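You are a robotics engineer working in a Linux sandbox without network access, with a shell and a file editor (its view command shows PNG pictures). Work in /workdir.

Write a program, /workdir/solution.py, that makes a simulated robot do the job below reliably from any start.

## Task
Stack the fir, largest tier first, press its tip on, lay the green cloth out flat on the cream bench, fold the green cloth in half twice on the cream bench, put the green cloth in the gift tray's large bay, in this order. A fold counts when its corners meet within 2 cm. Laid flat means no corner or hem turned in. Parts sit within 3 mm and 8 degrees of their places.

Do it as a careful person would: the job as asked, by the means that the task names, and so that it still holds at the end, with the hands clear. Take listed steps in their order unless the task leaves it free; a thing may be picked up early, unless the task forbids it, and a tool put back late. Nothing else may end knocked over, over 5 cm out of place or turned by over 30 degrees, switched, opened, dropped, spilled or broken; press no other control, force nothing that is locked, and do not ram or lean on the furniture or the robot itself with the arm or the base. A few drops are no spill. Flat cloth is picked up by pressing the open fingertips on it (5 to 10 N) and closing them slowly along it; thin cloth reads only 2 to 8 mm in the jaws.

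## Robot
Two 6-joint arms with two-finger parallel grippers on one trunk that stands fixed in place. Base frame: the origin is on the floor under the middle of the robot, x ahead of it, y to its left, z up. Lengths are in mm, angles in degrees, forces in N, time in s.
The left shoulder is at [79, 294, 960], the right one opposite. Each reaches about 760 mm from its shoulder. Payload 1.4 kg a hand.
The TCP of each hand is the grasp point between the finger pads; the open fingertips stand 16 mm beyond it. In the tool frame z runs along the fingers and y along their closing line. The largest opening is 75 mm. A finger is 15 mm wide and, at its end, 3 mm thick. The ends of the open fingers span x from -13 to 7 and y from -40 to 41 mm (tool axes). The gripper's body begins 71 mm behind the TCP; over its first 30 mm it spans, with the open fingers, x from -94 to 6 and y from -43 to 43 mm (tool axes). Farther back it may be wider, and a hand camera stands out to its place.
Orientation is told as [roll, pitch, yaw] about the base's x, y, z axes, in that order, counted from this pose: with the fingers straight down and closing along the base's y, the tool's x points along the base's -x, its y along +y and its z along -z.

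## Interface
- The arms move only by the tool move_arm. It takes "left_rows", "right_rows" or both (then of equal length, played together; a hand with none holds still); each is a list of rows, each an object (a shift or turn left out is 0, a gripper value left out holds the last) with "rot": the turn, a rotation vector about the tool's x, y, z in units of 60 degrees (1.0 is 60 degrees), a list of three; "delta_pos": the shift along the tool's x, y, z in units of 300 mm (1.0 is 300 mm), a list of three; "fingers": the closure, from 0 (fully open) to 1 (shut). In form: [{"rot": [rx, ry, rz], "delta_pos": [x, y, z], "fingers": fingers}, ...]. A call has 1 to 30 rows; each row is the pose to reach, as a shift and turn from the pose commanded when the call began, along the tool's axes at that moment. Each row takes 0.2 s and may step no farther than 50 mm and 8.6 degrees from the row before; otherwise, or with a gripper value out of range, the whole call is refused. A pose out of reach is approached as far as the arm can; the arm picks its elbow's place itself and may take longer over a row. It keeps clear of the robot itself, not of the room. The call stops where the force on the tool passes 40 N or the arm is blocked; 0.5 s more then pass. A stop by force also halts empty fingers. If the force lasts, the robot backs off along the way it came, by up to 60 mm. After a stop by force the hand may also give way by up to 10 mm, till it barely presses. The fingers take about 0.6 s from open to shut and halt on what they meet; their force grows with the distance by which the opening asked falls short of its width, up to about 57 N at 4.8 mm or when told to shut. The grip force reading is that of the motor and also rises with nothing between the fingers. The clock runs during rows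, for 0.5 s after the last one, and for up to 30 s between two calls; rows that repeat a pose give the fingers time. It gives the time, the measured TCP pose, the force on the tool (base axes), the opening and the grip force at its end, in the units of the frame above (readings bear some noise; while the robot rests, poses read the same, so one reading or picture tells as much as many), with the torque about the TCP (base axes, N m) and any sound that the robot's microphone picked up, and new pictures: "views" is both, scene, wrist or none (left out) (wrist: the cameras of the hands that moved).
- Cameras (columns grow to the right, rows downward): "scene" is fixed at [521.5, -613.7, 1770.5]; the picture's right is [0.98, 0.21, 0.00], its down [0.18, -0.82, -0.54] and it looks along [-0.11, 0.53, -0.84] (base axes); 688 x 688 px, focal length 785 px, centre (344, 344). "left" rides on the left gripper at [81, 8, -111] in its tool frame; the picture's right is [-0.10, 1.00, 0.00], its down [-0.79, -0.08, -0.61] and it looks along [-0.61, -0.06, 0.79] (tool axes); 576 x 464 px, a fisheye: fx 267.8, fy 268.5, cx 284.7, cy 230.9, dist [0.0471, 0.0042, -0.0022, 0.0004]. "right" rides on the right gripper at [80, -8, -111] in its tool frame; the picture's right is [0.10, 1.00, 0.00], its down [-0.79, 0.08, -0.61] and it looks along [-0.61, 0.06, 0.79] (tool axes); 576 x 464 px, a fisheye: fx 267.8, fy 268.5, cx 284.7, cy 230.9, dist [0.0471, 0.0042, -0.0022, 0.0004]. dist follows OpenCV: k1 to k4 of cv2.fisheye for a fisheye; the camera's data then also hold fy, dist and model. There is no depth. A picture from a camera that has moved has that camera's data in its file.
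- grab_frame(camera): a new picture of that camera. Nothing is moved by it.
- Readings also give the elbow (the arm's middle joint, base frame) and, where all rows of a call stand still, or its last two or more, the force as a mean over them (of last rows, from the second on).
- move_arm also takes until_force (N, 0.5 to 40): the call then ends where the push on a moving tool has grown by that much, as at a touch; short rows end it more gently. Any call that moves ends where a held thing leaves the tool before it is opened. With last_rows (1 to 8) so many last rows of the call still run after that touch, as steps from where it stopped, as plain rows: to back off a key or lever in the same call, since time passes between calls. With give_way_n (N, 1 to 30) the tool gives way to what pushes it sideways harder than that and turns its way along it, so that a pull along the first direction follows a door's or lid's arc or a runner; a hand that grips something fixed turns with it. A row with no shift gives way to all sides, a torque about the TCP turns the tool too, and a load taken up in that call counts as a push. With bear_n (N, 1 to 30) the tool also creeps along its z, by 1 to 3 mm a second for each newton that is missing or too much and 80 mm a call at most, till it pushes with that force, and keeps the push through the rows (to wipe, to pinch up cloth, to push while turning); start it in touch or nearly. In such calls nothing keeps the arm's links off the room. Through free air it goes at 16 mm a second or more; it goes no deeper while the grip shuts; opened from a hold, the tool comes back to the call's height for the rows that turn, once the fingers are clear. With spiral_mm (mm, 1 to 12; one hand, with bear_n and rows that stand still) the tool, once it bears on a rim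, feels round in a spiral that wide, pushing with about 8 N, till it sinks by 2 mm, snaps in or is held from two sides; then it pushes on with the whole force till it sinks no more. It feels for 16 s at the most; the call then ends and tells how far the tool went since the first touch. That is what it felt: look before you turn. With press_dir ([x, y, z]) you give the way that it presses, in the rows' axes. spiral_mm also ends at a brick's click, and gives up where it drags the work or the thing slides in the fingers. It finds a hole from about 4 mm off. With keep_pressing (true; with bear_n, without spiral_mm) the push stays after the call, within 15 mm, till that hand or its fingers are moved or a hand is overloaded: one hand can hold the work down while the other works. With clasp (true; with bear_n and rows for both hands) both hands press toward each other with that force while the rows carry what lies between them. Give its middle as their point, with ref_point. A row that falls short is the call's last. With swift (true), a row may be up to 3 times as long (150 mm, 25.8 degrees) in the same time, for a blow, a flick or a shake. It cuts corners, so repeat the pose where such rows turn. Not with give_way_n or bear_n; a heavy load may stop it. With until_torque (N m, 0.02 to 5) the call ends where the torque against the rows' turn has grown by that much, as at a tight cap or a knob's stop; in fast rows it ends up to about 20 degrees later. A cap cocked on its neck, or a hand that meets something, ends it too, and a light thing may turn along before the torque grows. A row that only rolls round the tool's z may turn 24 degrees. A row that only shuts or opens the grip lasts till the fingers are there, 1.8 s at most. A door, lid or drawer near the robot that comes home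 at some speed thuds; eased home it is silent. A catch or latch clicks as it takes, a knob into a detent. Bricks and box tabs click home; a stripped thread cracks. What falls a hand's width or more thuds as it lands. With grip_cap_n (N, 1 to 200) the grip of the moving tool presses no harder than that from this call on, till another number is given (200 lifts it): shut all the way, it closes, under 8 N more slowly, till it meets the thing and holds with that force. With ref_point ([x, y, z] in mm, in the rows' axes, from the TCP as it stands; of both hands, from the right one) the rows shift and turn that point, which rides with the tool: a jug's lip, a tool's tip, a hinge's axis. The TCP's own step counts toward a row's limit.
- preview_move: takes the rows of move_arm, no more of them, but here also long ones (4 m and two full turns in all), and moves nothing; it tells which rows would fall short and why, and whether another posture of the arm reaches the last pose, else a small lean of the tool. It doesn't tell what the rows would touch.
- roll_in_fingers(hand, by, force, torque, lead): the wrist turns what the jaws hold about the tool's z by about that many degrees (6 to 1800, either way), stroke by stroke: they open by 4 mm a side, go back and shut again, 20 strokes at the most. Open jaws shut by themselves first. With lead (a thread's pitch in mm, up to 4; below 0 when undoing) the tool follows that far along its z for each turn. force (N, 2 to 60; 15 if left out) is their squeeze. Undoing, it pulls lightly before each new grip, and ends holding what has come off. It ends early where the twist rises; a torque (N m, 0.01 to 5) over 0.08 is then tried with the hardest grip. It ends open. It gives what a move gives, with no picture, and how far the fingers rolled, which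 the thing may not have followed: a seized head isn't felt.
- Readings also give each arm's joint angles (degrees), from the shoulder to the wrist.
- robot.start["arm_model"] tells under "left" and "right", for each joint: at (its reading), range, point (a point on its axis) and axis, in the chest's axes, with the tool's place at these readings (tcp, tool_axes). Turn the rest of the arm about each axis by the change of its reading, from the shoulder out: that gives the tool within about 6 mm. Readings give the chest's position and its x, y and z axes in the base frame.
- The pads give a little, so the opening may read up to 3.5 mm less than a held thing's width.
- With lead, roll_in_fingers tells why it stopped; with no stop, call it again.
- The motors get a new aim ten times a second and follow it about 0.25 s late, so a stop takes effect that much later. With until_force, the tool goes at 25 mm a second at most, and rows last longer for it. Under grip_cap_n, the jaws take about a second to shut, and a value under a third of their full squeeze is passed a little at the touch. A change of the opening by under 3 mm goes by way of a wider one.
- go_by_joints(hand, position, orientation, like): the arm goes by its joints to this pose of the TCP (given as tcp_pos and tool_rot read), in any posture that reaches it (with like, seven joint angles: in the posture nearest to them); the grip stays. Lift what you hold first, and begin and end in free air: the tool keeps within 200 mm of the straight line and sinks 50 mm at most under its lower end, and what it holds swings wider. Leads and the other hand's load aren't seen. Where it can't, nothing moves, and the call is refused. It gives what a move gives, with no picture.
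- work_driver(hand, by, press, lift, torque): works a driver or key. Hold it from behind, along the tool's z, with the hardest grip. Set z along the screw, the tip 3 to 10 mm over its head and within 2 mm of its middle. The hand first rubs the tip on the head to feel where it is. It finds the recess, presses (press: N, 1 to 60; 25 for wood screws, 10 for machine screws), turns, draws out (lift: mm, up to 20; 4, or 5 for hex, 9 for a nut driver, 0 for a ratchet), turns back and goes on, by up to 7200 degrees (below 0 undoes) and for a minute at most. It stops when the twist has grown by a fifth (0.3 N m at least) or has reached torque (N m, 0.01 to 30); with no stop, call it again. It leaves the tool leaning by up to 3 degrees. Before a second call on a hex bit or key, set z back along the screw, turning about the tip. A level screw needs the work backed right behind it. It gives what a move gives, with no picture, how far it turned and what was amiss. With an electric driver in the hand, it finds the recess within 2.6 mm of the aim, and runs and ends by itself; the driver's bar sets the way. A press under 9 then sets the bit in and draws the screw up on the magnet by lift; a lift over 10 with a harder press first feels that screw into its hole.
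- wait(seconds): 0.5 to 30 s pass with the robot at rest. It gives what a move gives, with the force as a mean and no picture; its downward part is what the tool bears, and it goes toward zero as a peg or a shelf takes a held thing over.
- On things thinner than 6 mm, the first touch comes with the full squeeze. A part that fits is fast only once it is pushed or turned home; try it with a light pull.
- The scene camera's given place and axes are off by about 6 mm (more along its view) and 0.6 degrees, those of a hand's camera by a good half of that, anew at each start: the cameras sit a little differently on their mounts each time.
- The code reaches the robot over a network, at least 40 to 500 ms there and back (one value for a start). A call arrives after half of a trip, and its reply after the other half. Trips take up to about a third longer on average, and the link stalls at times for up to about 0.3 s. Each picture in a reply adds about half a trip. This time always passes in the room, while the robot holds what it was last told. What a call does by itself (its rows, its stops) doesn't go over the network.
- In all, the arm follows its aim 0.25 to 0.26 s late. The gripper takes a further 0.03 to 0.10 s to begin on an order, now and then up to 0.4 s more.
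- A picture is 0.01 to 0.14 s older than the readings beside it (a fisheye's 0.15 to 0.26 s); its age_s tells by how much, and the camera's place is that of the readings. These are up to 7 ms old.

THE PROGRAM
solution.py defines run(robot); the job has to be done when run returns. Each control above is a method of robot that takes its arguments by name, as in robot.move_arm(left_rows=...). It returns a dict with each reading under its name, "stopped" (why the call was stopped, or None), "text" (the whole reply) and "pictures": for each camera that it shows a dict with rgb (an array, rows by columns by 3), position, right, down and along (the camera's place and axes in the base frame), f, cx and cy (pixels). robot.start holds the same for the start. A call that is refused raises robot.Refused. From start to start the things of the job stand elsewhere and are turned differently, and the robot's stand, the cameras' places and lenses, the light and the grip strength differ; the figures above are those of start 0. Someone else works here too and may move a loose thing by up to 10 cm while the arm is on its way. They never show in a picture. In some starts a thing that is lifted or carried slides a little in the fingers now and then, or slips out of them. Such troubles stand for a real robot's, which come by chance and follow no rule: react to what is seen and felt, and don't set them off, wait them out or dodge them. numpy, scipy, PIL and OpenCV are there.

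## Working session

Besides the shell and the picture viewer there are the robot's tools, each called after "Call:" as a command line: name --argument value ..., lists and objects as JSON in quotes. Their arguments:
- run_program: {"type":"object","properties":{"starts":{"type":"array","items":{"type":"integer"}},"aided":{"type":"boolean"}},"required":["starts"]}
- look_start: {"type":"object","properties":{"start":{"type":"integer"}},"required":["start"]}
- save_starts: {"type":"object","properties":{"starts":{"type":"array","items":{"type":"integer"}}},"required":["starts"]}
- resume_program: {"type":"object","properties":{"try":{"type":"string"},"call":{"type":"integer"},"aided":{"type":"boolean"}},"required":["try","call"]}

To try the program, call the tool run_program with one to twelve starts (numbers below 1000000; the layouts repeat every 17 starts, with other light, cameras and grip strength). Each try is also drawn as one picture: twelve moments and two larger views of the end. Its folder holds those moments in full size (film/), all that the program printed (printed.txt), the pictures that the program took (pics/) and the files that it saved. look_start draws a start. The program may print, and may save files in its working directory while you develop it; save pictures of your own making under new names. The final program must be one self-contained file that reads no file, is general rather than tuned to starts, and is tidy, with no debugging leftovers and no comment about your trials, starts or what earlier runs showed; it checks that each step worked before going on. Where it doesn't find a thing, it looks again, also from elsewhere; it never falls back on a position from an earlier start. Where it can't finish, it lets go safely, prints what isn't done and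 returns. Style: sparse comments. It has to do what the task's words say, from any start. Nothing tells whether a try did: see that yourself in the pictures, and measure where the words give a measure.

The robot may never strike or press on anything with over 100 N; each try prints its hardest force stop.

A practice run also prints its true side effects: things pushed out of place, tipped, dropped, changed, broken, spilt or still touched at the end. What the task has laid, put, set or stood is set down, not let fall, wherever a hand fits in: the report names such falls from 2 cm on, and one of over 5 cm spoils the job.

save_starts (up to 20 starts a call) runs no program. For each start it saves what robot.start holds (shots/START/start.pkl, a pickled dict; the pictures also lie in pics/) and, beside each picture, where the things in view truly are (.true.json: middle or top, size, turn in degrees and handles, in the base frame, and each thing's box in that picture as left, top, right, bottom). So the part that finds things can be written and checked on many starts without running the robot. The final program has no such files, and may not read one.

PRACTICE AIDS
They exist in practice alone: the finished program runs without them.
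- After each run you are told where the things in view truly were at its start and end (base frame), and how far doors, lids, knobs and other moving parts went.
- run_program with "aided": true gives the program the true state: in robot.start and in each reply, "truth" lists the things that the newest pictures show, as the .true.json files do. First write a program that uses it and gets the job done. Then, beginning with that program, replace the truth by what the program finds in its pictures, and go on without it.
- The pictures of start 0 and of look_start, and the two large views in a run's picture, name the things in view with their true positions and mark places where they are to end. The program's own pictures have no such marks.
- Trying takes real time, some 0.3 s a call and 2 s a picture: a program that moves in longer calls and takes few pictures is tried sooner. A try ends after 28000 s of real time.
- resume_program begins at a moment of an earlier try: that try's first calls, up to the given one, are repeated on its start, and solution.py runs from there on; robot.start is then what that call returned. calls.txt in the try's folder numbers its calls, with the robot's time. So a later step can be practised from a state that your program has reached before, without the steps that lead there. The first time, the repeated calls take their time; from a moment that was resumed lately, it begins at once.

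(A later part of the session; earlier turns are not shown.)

```bash
cd /workdir; wc -l src/*.py; ls dev
```

```text
   120 src/a_geometry.py
   244 src/b_vision.py
   238 src/c_arm.py
   292 src/d_cell.py
   599 src/e_fir.py
   126 src/f_shape.py
   175 src/g_strokes.py
   446 src/h_cloth.py
    28 src/z_main.py
  2268 total
a.jpg
an1.py
an10.py
an11.py
an12.py
an13.py
an14.py
an15.py
an16.py
an17.py
an18.py
an19.py
an2.py
an20.py
an21.py
an22.py
an23.py
an3.py
an4.py
an5.py
an6.py
an7.py
an8.py
an9.py
base0.py
blob.py
build.sh
common.py
devtail.py
e.py
e1.py
e2.py
e3.py
ed.py
film.py
fits3.pkl
last.sh
lib.py
m0.jpg
m1.jpg
m2.jpg
o1.txt
o2.txt
pnp.py
rep.py
sheet.py
src_v1
src_v10
src_v11
src_v12
src_v13
src_v14
src_v15
src_v16
src_v17
src_v2
src_v3
src_v4
src_v5
src_v6
src_v7
src_v8
src_v9
stage.py
state.py
t.py
t10.py
t11.py
t12.py
t13.py
t14.py
t15.py
t16.py
t17.py
t18.py
t19.py
t2.py
t20.py
t21.py
t22.py
t23.py
t24.py
t25.py
t26.py
t27.py
t28.py
t29.py
t3.py
t30.py
t31.py
t32.py
t33.py
t34.py
t4.py
t5.py
t6.py
t7.py
t8.py
t9.py
t_room.py
th_003_start0_left.pkl
th_003_start0_right.pkl
views3.pkl
x1.py
x10.py
x11.py
x12.py
x13.py
x14.py
x15.py
x16.py
x17.py
x18.py
x19.py
x2.py
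x3.py
x4.py
x5.py
x6.py
x7.py
x8.py
x9.py
xl2.py
xlib.py
xv.py
```

```bash
cd /workdir; cat src/h_cloth.py
```

```text
# --------------------------------------------------------------- the cloth

NEAREST = 214.0  # the least x at which the fingers clear the robot's platform
OVERHANG = 29.0
NIP_OFF_EDGE = 8.0
NIP_OFF_HEM = 50.0
CREASE_BITE = 18.0
CREASE_SLANT = 12.0  # with more, the hand's camera would brush the fir


class Cloth:
    """Flattens the cloth, folds it twice and lays it into the tray."""

    def __init__(self, cell):
        self.cell = cell
        self.size, self.height = CLOTH_SIZE, 1.0
        self.sheet = self.doubted = None

    def note(self, views, expected):
        """Take the cloth's shape from some views. Returns the points of its outline where it is hidden, or None."""
        outline = find_outline(views, self.cell.bench, BENCH_Z + self.height)
        if outline is None:
            return None
        beyond = at(outline + 5 * outward_normals(outline), BENCH_Z + self.height)
        hidden = np.all([view.sample(view.blind, beyond) for view in views], 0)
        self.sheet = Sheet(outline, ~hidden & self.cell.on_bench(outline, 3 + self.height), self.size, expected)
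        seen(self, views[-1]); say('hidden', hidden.sum())  #dev
        return outline[hidden]

    def look(self, expected=None):
        """Find the cloth with the scene camera or, once it is thick, from straight above. The hands look at what stays hidden."""
        cell = self.cell
        points = cell.bench_points() if expected is None else at(
            place(expected, grid(-self.size / 2 - 45, self.size / 2 + 60, 30).reshape(-1, 2)), BENCH_Z)
        views = [cell.peer(expected) if self.height > 5 else cell.overlook(points)]
        hidden = self.note(views, expected)
        for spot in place(cell.bench, [[-50, 250], [-50, 0], [0, -280]]):
            if hidden is not None and len(hidden) < min(10 * self.height, 22):
                return
            views.append(cell.peer(spot if hidden is None else hidden[cdist(hidden, hidden).sum(1).argmin()]))
            say('NOTE peer')  #dev
            hidden = self.note(views, expected)
        if hidden is None:
            raise Failed('the cloth was not found')

    def still_there(self, view):
        """Whether a hand's view has the cloth where it was. A doubt that a fresh look did not bear out is dropped."""
        middle = self.sheet.frame[:2]
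        there = self.sheet.shows_in(view) or self.doubted is not None and norm(middle - self.doubted) < 6
        self.doubted = None if there else middle
        return there

    def has_room(self, frame, size, margin):
        """Whether a flat sheet would lie on the bench, clear of the tray."""
        hems = place(frame, sides(box(size), 40, 0)[0])
        return (self.cell.on_bench(hems, margin).all()
                and (np.abs(local(self.cell.tray, hems)) - TRAY_SIZE / 2).max(1).min() > margin + 18)

    def places(self, ideal, middle, size):
        """A few frames near an ideal one from which a sheet, its middle so far along, has room."""
        shifts = np.array([[x, y, yaw] for x in range(-40, 101, 10) for y in range(-120, 201, 20) for yaw in (-12, 0, 12)], float)
        found = []
        for frame in ideal + shifts[np.argsort(norm(shifts * [1, 0.5, 3]))]:
            if all(norm((frame - other) * [1, 0.6, 2.5]) > 28 for other in found) and self.has_room(ahead(frame, middle), size, 20):
                found.append(frame)
        return found[:10]

    def flatten(self):
        self.cell.note_tray(self.cell.overlook(self.cell.bench_points()))
        self.look()
        before = np.inf
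        for attempt in range(10):
            depth, normal = self.sheet.flap()
            lack = self.size - self.sheet.measured
            if depth < 14 + 2 * np.clip(attempt - 2, 0, 4):
                if lack.max() < 12:
                    return
                # A whole hem is turned in. Of the two that it may be, the farther one was not draped last.
                normal = heading(wrap(self.sheet.frame[2] + 90 * lack.argmax(), 180))
            if attempt < 9:
                step('d')  #dev
                self.drape(normal, shake=depth > max(0.6 * before, 40) and normal[0] < -0.6)
            before = depth
        raise Failed('the cloth does not lie flat')

    def drape(self, normal, shake):
        """Let one side hang over the near edge, held by two fingers, so that it falls open, and draw it up again."""
        cell = self.cell
        edge = cell.bench[0] - BENCH_SIZE[0] / 2
        yaw = wrap(bearing(-normal))
        yaw -= np.clip(yaw, -12, 12)
        for attempt, offset in enumerate((0, 0, -30, 30, 0, -60)):
            frame, size, corners = self.sheet.facing(yaw)
            spots, yaw = self.sheet.spots(24, 5), frame[2]
            pins = spots[cdist(corners[1:3], spots).argmin(1)]
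            hold = np.array([*pins.mean(0), yaw + wrap(bearing(pins[1] - pins[0]) - 90 - yaw)])
            front, side = local(frame, hold)
            spread = np.clip(size[1] + 2 - norm(corners[2] - corners[1]), 0, 16) * unit(pins - hold[:2]) / 2
            ways = None
            for y in (125, 150, 100, 175, 70) if abs(hold[2]) < 20 + 3 * attempt else ():
                frames = stages(hold, np.array([max(edge + 22, NEAREST), y + side, 0.0]),
                                np.array([max(edge + 20, 255) + size[0] / 2 + front, y + side, hold[2] - yaw]))
                ways = finger_ways(cell, carried(pins, frames) + np.linspace(0, spread, len(frames), axis=1))
                say('drape', hold, y, spread[0], bool(ways))  #dev
                if ways:
                    break
            if not ways:
                yaw += self.shift(hold, np.array([edge - local(hold, self.sheet.outline)[:, 0].min() + 5, 125 + offset + side, 0.0]))
            elif self.tow(ways, frames, 10, frames[:, 0].argmin(), shake):
                return
        raise Failed('the hands cannot take hold of the cloth')

    def shift(self, frame, goal):
        """Slide the cloth under a finger or two, so that a frame on it comes nearer to a goal. Returns the turn made."""
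        cell, sheet = self.cell, self.sheet
        mass, ring = sheet.spots(0, 30), sheet.outline - 28 * outward_normals(sheet.outline)
        spots = sheet.spots(22, 8)
        spots = spots[np.unique(cdist(np.vstack([sheet.corners, ring[::35]]), spots).argmin(1))]
        start = np.array([*mass.mean(0), frame[2]])
        end = np.array([*place(goal, local(frame, start)), goal[2]])
        most = np.clip(end[2] - start[2], -95, 95)
        for count, share, swing in ((2, most / (end[2] - start[2] + 1e-9) if abs(most) > 10 else 1, most), (2, 1, most / 2), (1, 1, 0)):
            frames = stages(start, start + [*share * (end - start)[:2], swing])
            tracks = [track for track in carried(spots, frames) if cell.on_bench(track, 15).all() and track[:, 0].min() > NEAREST]
            moved = carried(mass, frames)
            options = sorted((option for option in itertools.combinations(tracks, count) if count == 1 or norm(option[0][0] - option[1][0]) > 130),
                             key=lambda option: strain(moved, option))
            for option in options[:40]:
                ways = finger_ways(cell, option)
                if ways:
                    say('shift', frames[0], frames[-1], [local(sheet.frame, t[0]) for t in option], 'strain', round(strain(moved, option)), round(strain(moved, options[0])))  #dev
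                    return swing * self.tow(ways, frames, 7)
        raise Failed('the cloth is out of reach')

    def tow(self, ways, frames, force, halt=0, shake=False):
        """Move the cloth through some frames under the shut fingers, and look at it. Tells whether it was there."""
        expected = self.sheet.frame
        there = self.approach({hand: (*way[0], 0) for hand, way in ways.items()})
        if there:
            reached = frames[self.slide(ways, force, halt, shake)]
            self.leave(ways)
            expected = np.array([*place(reached, local(frames[0], expected)), expected[2] + reached[2] - frames[0][2]])
        self.look(expected)
        return there

    def slide(self, ways, force, halt, shake):
        """Bear on the cloth along some ways, with a halt or a shake at one pose. Returns the index of the pose reached."""
        aims = self.cell.press({hand: way[0] for hand, way in ways.items()}, force)
        offsets = {hand: aims[hand][0] - way[0][0] for hand, way in ways.items()}
        last = min(map(len, ways.values())) - 1
        for k, end in itertools.pairwise([*range(0, halt, 3), *range(halt, last, 3), last]):
            if shake and k == halt:
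                say('NOTE shake')  #dev
                self.cell.drive({hand: [(hand.aim[0] + [x, 0, 0], hand.aim[1], 0) for x in [70, 70, 0, 0] * 3 + [0] * 4]
                                 for hand in ways}, swift=True)
            legs = {hand: way[k:end + 1] for hand, way in ways.items()}
            if not self.proceed({hand: [hand.pushing(p + offsets[hand], R, force, unit(p - q)) for (q, _), (p, R) in zip(leg, leg[1:])]
                                 for hand, leg in legs.items()}, step=15, rest=2):
                return k + 1
            lags = {hand: leg[-1][0] - hand.pose[0] for hand, leg in legs.items()}
            say('   lags', list(lags.values()))  #dev
            for hand, lag in lags.items():
                # Too much push does no harm, too little loses the cloth. A finger that has lost it drags on the bench.
                lack = 0.35 * (force - hand.force[2]) + 0.3 * (lag[2] + offsets[hand][2])
                level = offsets[hand] + 0.5 * (lag - np.mean(list(lags.values()), 0) * (len(lags) - 1))
                offsets[hand] = at(np.clip(level, -12, 12), offsets[hand][2] - np.clip(lack, -0.3 if hand.force[2] < force + 10 else -1.5, 2.5))
                if norm(lag) > 24:
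                    offsets[hand] = HOVER * UP
        return -1

    def fold_hanging(self):
        """Lift the cloth by the line of the crease, so that the halves hang together, and lay it on its side."""
        for force in (9, 10, 11, 12, 13):
            frame, (length, width), corners = self.sheet.facing(0)
            folded, ends = np.array([length / 2, width]), corners.reshape(2, 2, 2).mean(1)
            start = np.array([*ends.mean(0), bearing(ends[1] - ends[0]) - 90])
            goals = self.places(np.array([360, frame[1], 0]), length / 4 - 10, folded)
            plan = length < width and plan_hoist(self.cell, along(*ends[::-1], 999, 22), start, goals, length / 2 - 15)
            if not plan:
                goal = self.places(np.array([420, 0, 0]), 0, sorted(self.size))[0]
                self.shift(frame, goal + [0, 0, np.copysign(90, frame[2]) * (length > width)])
            elif not self.pinch(plan[0], force):
                self.look(self.sheet.frame)
                if self.sheet.flap()[0] > 25:
                    self.flatten()
            else:
                crease = self.carry(*plan[1])
                self.size, self.height = folded, 3.0
                self.look(ahead([*crease, 0], length / 4 - 10))
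                self.check_fold()
                return
        raise Failed('the hands cannot take hold of the cloth')

    def check_fold(self):
        """Layers that are askew or fall short show as an outline of the wrong size or with a corner missing."""
        say('NOTE', 'chk%+d%+d,%d' % (*(self.sheet.measured - self.size), self.sheet.flap()[0]))  #dev
        if np.abs(self.sheet.measured - self.size).max() > 28 or self.sheet.flap()[0] > 40:
            raise Failed('the corners of the fold do not meet')
        self.size = self.sheet.size = self.sheet.measured

    def off_edge(self, point):
        """How far a point is beyond the bench's left edge."""
        return local(self.cell.bench, point)[1] - BENCH_SIZE[1] / 2

    def edge_grip(self, spot, yaw):
        """Position, slope and slant for the left hand where a line from a spot crosses the left edge, or None."""
        cell = self.cell
        p = at(spot + (self.off_edge(spot) - NIP_OFF_EDGE) * heading(yaw), BENCH_Z + 1)
        for slope, slant in itertools.product((20, 26, 32), (45, 52, 38)):
            R = bite(-90, slope, slant)
            balls = hand_balls(p, R, 60)
            if (all(slack('left', *cell.left.as_read(q, R)) > 3 and cell.clearance(cell.left, q, R, 60, alone=True) > 3
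                    for q in (p, p + 30 * UP, at(p - 55 * R[:, 2], p[2])))
                    and block_gap(balls[norm(balls[:, :3] - p) > 45], (cell.bench, BENCH_SIZE, 0, BENCH_Z)) > 2):
                return p, slope, slant
        return None

    def push(self, finger, goal):
        """Slide and turn the cloth under one finger, from one frame to another."""
        frames = stages(finger, (finger + 3 * goal) / 4, goal)
        ways = finger_ways(self.cell, [frames[:, :2]], frames[:, 2] - finger[2])
        say('push', finger, goal, bool(ways))  #dev
        if not ways:
            raise Failed('the cloth is out of reach')
        return self.tow(ways, frames, 5)

    def clamp(self, hand, tip, R, least):
        """Bring the upper finger down on the lower one, which stays at a point. Tells whether flat layers are held."""
        self.proceed({hand: [jaw_pose(tip, R, gap) for gap in np.linspace(hand.gap, 0, int(hand.gap / 5) + 1)[1:]]}, rest=3)
        say('PINCH', [hand.width]); wrist(self.cell, hand, 'in')  #dev
        return least < hand.width < 6

    def nip(self, p, R):
        """Scoop up what hangs over the edge with the left hand's lower finger, and clamp it."""
        cell, hand = self.cell, self.cell.left

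        def way(*places):
            return [jaw_pose(p - at(out * unit(R[:2, 2]), -rise), R, 60) for out, rise in places]

        cell.travel(hand, *way((45, 40))[0], views='wrist')
        view = cell.glance(hand)
        stash(cell, 'edge', view)  #dev
        if not self.still_there(view):
            return False
        cell.follow({hand: way((62, 0), (55, -33), (3, -33))}, step=14, rest=1)
        cell.follow({hand: way((4, -20), (10, -9), (10, 1), (0, 1))}, step=7, rest=1)
        wrist(cell, hand, 'in')  #dev
        if self.clamp(hand, p + 2 * UP, R, 1.5):
            return True
        cell.follow({hand: way((0, 1), (3, -33), (55, -33), (55, 50))}, step=7)
        return False

    def take_end(self):
        """Slide the strip's left end out over the bench's edge and take both its layers."""
        for attempt in range(12):
            frame, _, corners = self.sheet.facing(-90)
            hem, across = unit(corners[3] - corners[2]), -NIP_OFF_HEM * perp(heading(frame[2]))
            if self.off_edge(corners[3]) < -5 or not attempt:
                length = norm(corners[3] - corners[2])
            spot = corners[2] + length * hem + across
            grip, short = self.edge_grip(spot, frame[2]), OVERHANG - self.off_edge(spot)
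            say('edge', spot, frame, length, round(short), grip)  #dev
            if abs(frame[2] + 90) > 10 or not grip:
                self.shift(frame, np.array([440, min(frame[1], 150), -90]))
            elif abs(short) > 3 + attempt / 4:
                # A long tow straightens the strip, so it is measured again before its end goes out of sight.
                finger = ahead(frame, max(OVERHANG, OVERHANG - short) + 22 - length / 2)
                self.push(finger, finger + [0, short - OVERHANG - 14 if short > 75 else short + np.sign(short), 0])
            elif self.nip(grip[0], bite(-90, *grip[1:])):
                return *grip, local(frame, grip[0]) - local(frame, spot) - [0, NIP_OFF_HEM]
            else:
                self.look(self.sheet.frame)
        raise Failed('the cloth cannot be taken at the edge')

    def fold_over(self):
        """Take the strip's left end and lay it on its right end."""
        hand = self.cell.left
        p, slope, slant, (inward, aside) = self.take_end()
        frame, size, corners = self.sheet.facing(-90)
        yaw = frame[2]
        q = at(place([*corners[2], yaw], [-2 - inward, aside - 2]), p[2])
        forward, span = unit(q - p), norm(q - p)
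        say('grip', inward, aside, q)  #dev
        knots = [(p + 0.13 * span * forward + 0.15 * span * UP, slope + 20), ((p + q) / 2 + 0.42 * span * UP, 90)]
        knots += [(q + a * forward + b * UP, angle) for a, b, angle in ((-27, 75, 130), (-5, 45, 140), (0, 14, 145))]
        way = [(spot, bite(yaw, angle, slant - 90 - yaw)) for spot, angle in knots]
        self.proceed({hand: way}, step=10, rest=2)
        q, R = way[-1]
        wrist(self.cell, hand, 'down')  #dev
        self.let_go(hand, [(q + a * forward + b * UP, R) for a, b in ((0, 4), (20, 6), (42, 10), (50, 70))], 16)
        self.size, self.height = size * [0.5, 1] - [5, 0], 9.0
        self.look(ahead([*corners[1:3].mean(0), yaw], -self.size[0] / 2))
        self.check_fold()

    def let_go(self, hand, way, gap):
        """Open the jaws a little and draw them out from under the cloth."""
        self.proceed({hand: [(*pose, gap) for pose in tilted_way(hand, way)]}, step=10)

    def swing_round(self, frame, goals):
        """Draw the packet round to one of some goals under a finger, set where the bench's friction does not twist it."""
        mass, spots = self.sheet.spots(0, 15), self.sheet.spots(26, 8)
        crushing = np.maximum(45 - self.size[0] / 2 - local(frame, spots)[:, 0], 0)
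        options = []
        for goal in goals:
            frames = arc(frame, goal)
            drag = unit(carried(mass, frames[:2])[:, 1] - mass)
            torque = np.abs(dot(mass - spots[:, None], perp(drag)).mean(1))
            cost = torque + crushing - 0.2 * (spots - mass.mean(0)) @ unit(drag.mean(0)) + 0.1 * norm(goal - goals.mean(0))
            options.append((cost.min(), spots[cost.argmin()], frames))
        for cost, spot, frames in sorted(options, key=lambda option: option[0]):
            ways = finger_ways(self.cell, [carried(spot, frames)], frames[:, 2] - frame[2])
            if ways:
                say('swing', frame, frames[-1], local(frame, spot), round(cost), [h.side for h in ways])  #dev
                return (frames[-1, 2] - frame[2]) * self.tow(ways, frames, 5)
        raise Failed('the cloth is out of reach')

    @staticmethod
    def crease_way(nose, slope):
        """The right hand before the bulge, under it, lifting it, and shut on it."""
        entry, rise = max(slope, 28), max(35 - slope, 5)
        return [jaw_pose(at(ahead(nose, s), BENCH_Z + z), bite(nose[2], angle, CREASE_SLANT, 90), gap) for s, z, angle, gap in
                ((-16, 3, entry, 55), (CREASE_BITE, 3, entry, 55), (CREASE_BITE, rise, slope, 55), (CREASE_BITE, rise, slope, 0))]

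    def take_crease(self, nose, slope):
        """Lift the bulge of the second crease on the right hand's lower finger, and clamp it."""
        cell, hand = self.cell, self.cell.right
        way = self.crease_way(nose, slope)
        if not self.approach({hand: way[0]}):
            return False
        offset = (cell.press({hand: way[0][:2]}, 2)[hand][0] - way[0][0]) * UP
        before, under, lifted, shut = ((p + offset, R, gap) for p, R, gap in way)
        self.proceed({hand: [before, before, under, under, under, lifted]}, step=3, swing=3)
        if self.clamp(hand, *shut[:2], 1.1):
            return True
        cell.follow({hand: [lifted, under, before, (before[0] + HOVER * UP, before[1])]}, step=7)
        return False

    def haul(self, nose, slope, bay):
        """Draw the packet low over the rim, so that it never hangs, and let go of it on the bay's floor."""
        hand = self.cell.right
        start, aside = local(bay, hand.pose[0])
        rim, end = BAY_SIZE / 2, CREASE_BITE - self.size[0] / 2 - 9
        way = []
        for s in np.linspace(start, end, 21)[1:]:
            share = np.interp(s, [rim, start], [0, 1])
            z = np.interp(s, [end, end + 40, rim - 50, rim + 30, start - 30, start], [19, 39, 52, 52, 25, 18])
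            way.append((at(place(bay, [s, share ** 2 * (aside + 24) - 24]), BENCH_Z + z),
                        bite(bay[2] + share * (nose[2] - bay[2]), np.interp(s, [end, end + 60, start - 120, start], [66, 60, 50, slope]), CREASE_SLANT, 90)))
        way = tilted_way(hand, way)
        self.proceed({hand: way}, step=12, rest=2)
        self.let_go(hand, [(at(ahead(bay, end - back), BENCH_Z + z), way[-1][1]) for back, z in ((0, 22), (13, 39), (25, 63), (30, 100))], 24)

    def pack(self):
        """Turn the packet's second crease toward the tray, take it there and draw it into the large bay."""
        cell = self.cell
        bay, yaw, slope = np.array([*place(cell.tray, BAY_CENTRE), cell.tray[2] + 90]), -90.0, 17.0
        yaw, slope = VAR.get('pack', (yaw, slope))  #dev
        for _ in range(10):
            say('NOTE', 'bay%d' % np.abs(local(bay, self.sheet.outline)).max())  #dev
            if np.abs(local(bay, self.sheet.outline)).max() < BAY_SIZE / 2 + 7:
                return self.check_fold()
            frame, _, corners = self.sheet.facing(yaw)
            # Toward the first crease the bulge's inner loop lies close to its outer one.
            nose, yaw = at(corners[[0, 3]].mean(0) - 20 * perp(heading(frame[2])), frame[2]), frame[2]
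            distance, aside = local(bay, nose)
            say('nose', nose, distance, aside)  #dev
            if distance < 30:
                self.push(ahead(nose, 45), at(place(bay, [40 - self.size[0] / 2, -24]), bay[2]))
            elif not (abs(yaw - bay[2]) < 20 and distance > 190 and abs(aside + 20) < 70
                      and all(cell.right.reaches(*pose[:2]) and cell.clearance(cell.right, *pose, alone=True) > 8 for pose in self.crease_way(nose, slope))):
                halfway = abs(yaw - bay[2]) > 110
                spots = place(bay, grid([370, -50], [471, 31], 20).reshape(-1, 2) + [40 * halfway, 0])
                yaw += self.swing_round(frame, at(spots, bay[2] + halfway * (yaw - bay[2]) / 2))
            elif self.take_crease(nose, slope):
                self.haul(nose, slope, bay)
                self.look(bay)
            else:
                # Steeper jaws reach farther over the bulge, but draw its upper layers along.
                slope = min(slope + 8, 60)
                self.look(self.sheet.frame)
        raise Failed('the cloth is not in the bay')

    def approach(self, poses):
        """Bring the hands over some poses (position, rotation, gap). Tells whether they see the cloth where it was."""
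        cell = self.cell
        cell.make_way(cell.other(next(iter(poses))))
        for hand, (p, R, gap) in poses.items():
            cell.warm_up(hand)
            if not cell.travel(hand, p + HOVER * UP, R, gap, views='wrist'):
                return False
            view = cell.glance(hand)
            stash(cell, 'hover', view, outline=self.sheet.outline, gripper=np.packbits(view.gripper))  #dev
            if not self.still_there(view):
                return False
        return True

    def leave(self, hands):
        self.cell.follow({hand: tilted_way(hand, [(at(hand.pose[0], BENCH_Z + z), hand.pose[1]) for z in (5, 20, 35, 50)])[1:]
                          for hand in hands}, step=16)

    def pinch(self, poses, force):
        """Gather a ridge of cloth in each hand."""
        if not self.approach({hand: (*pose, PINCH_GAP) for hand, pose in poses.items()}):
            return False
        aims = self.cell.press(poses, force)
        # Unless both fingertips bear alike, one drags the cloth along and the ridge forms off the middle.
        for _ in range(5):
            torques = {hand: hand.torque @ R[:, 0] for hand, (_, R) in aims.items()}
            say('   torques', np.array(list(torques.values())) * 100)  #dev
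            if max(map(abs, torques.values())) < 0.08:
                break
            aims = {hand: (p, R @ turn([2.5 * torques[hand], 0, 0])) for hand, (p, R) in aims.items()}
            self.cell.follow({hand: [hand.pushing(*pose, force)] for hand, pose in aims.items()}, rest=2)
        # The hands draw apart a little, so that the ridge between them forms taut and straight.
        middle = np.mean([p for p, _ in poses.values()], 0)
        self.proceed({hand: [(*hand.pushing(p + 3 * t * unit(p - middle), R, force), (1 - t) * PINCH_GAP) for t in np.arange(1, 9) / 8]
                      for hand, (p, R) in aims.items()}, rest=1)
        say('PINCH', [hand.width for hand in poses])  #dev
        if all(hand.width > HELD_WIDTH for hand in poses):
            return True
        self.proceed({hand: [(p + 5 * UP, R), (p + 5 * UP, R, 25)] for hand, (p, R) in poses.items()}, rest=1)
        self.leave(poses)
        return False

    def proceed(self, ways, **options):
        """Follow some ways, going on after a stop or two. Tells whether the hands got to their ends."""
        for _ in range(3):
            if self.cell.follow(ways, **options):
                return True
            done = np.argmin(np.sum([[norm(p - hand.pose[0]) + sum(abs(g - hand.width) for g in gap) for p, _, *gap in way]
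                                     for hand, way in ways.items()], 0))
            ways = {hand: way[min(done + 1, len(way) - 1):] for hand, way in ways.items()}
        return False

    def carry(self, up, down, away):
        """Hoist the pinched cloth, lay it down and let go. Returns where its crease lies."""
        self.proceed(up, step=24, rest=4)
        snap(self, 'top')  #dev
        self.proceed(down, step=16, rest=1)
        snap(self, 'landed')  #dev
        ends = {hand: way[-1] for hand, way in down.items()}
        self.proceed({hand: [(p + (2 + 8 * abs(R[2, 1])) * UP, R, 16)] for hand, (p, R) in ends.items()}, rest=2)
        self.proceed(away, step=10)
        return np.mean([p[:2] for p, _ in ends.values()], 0)
```

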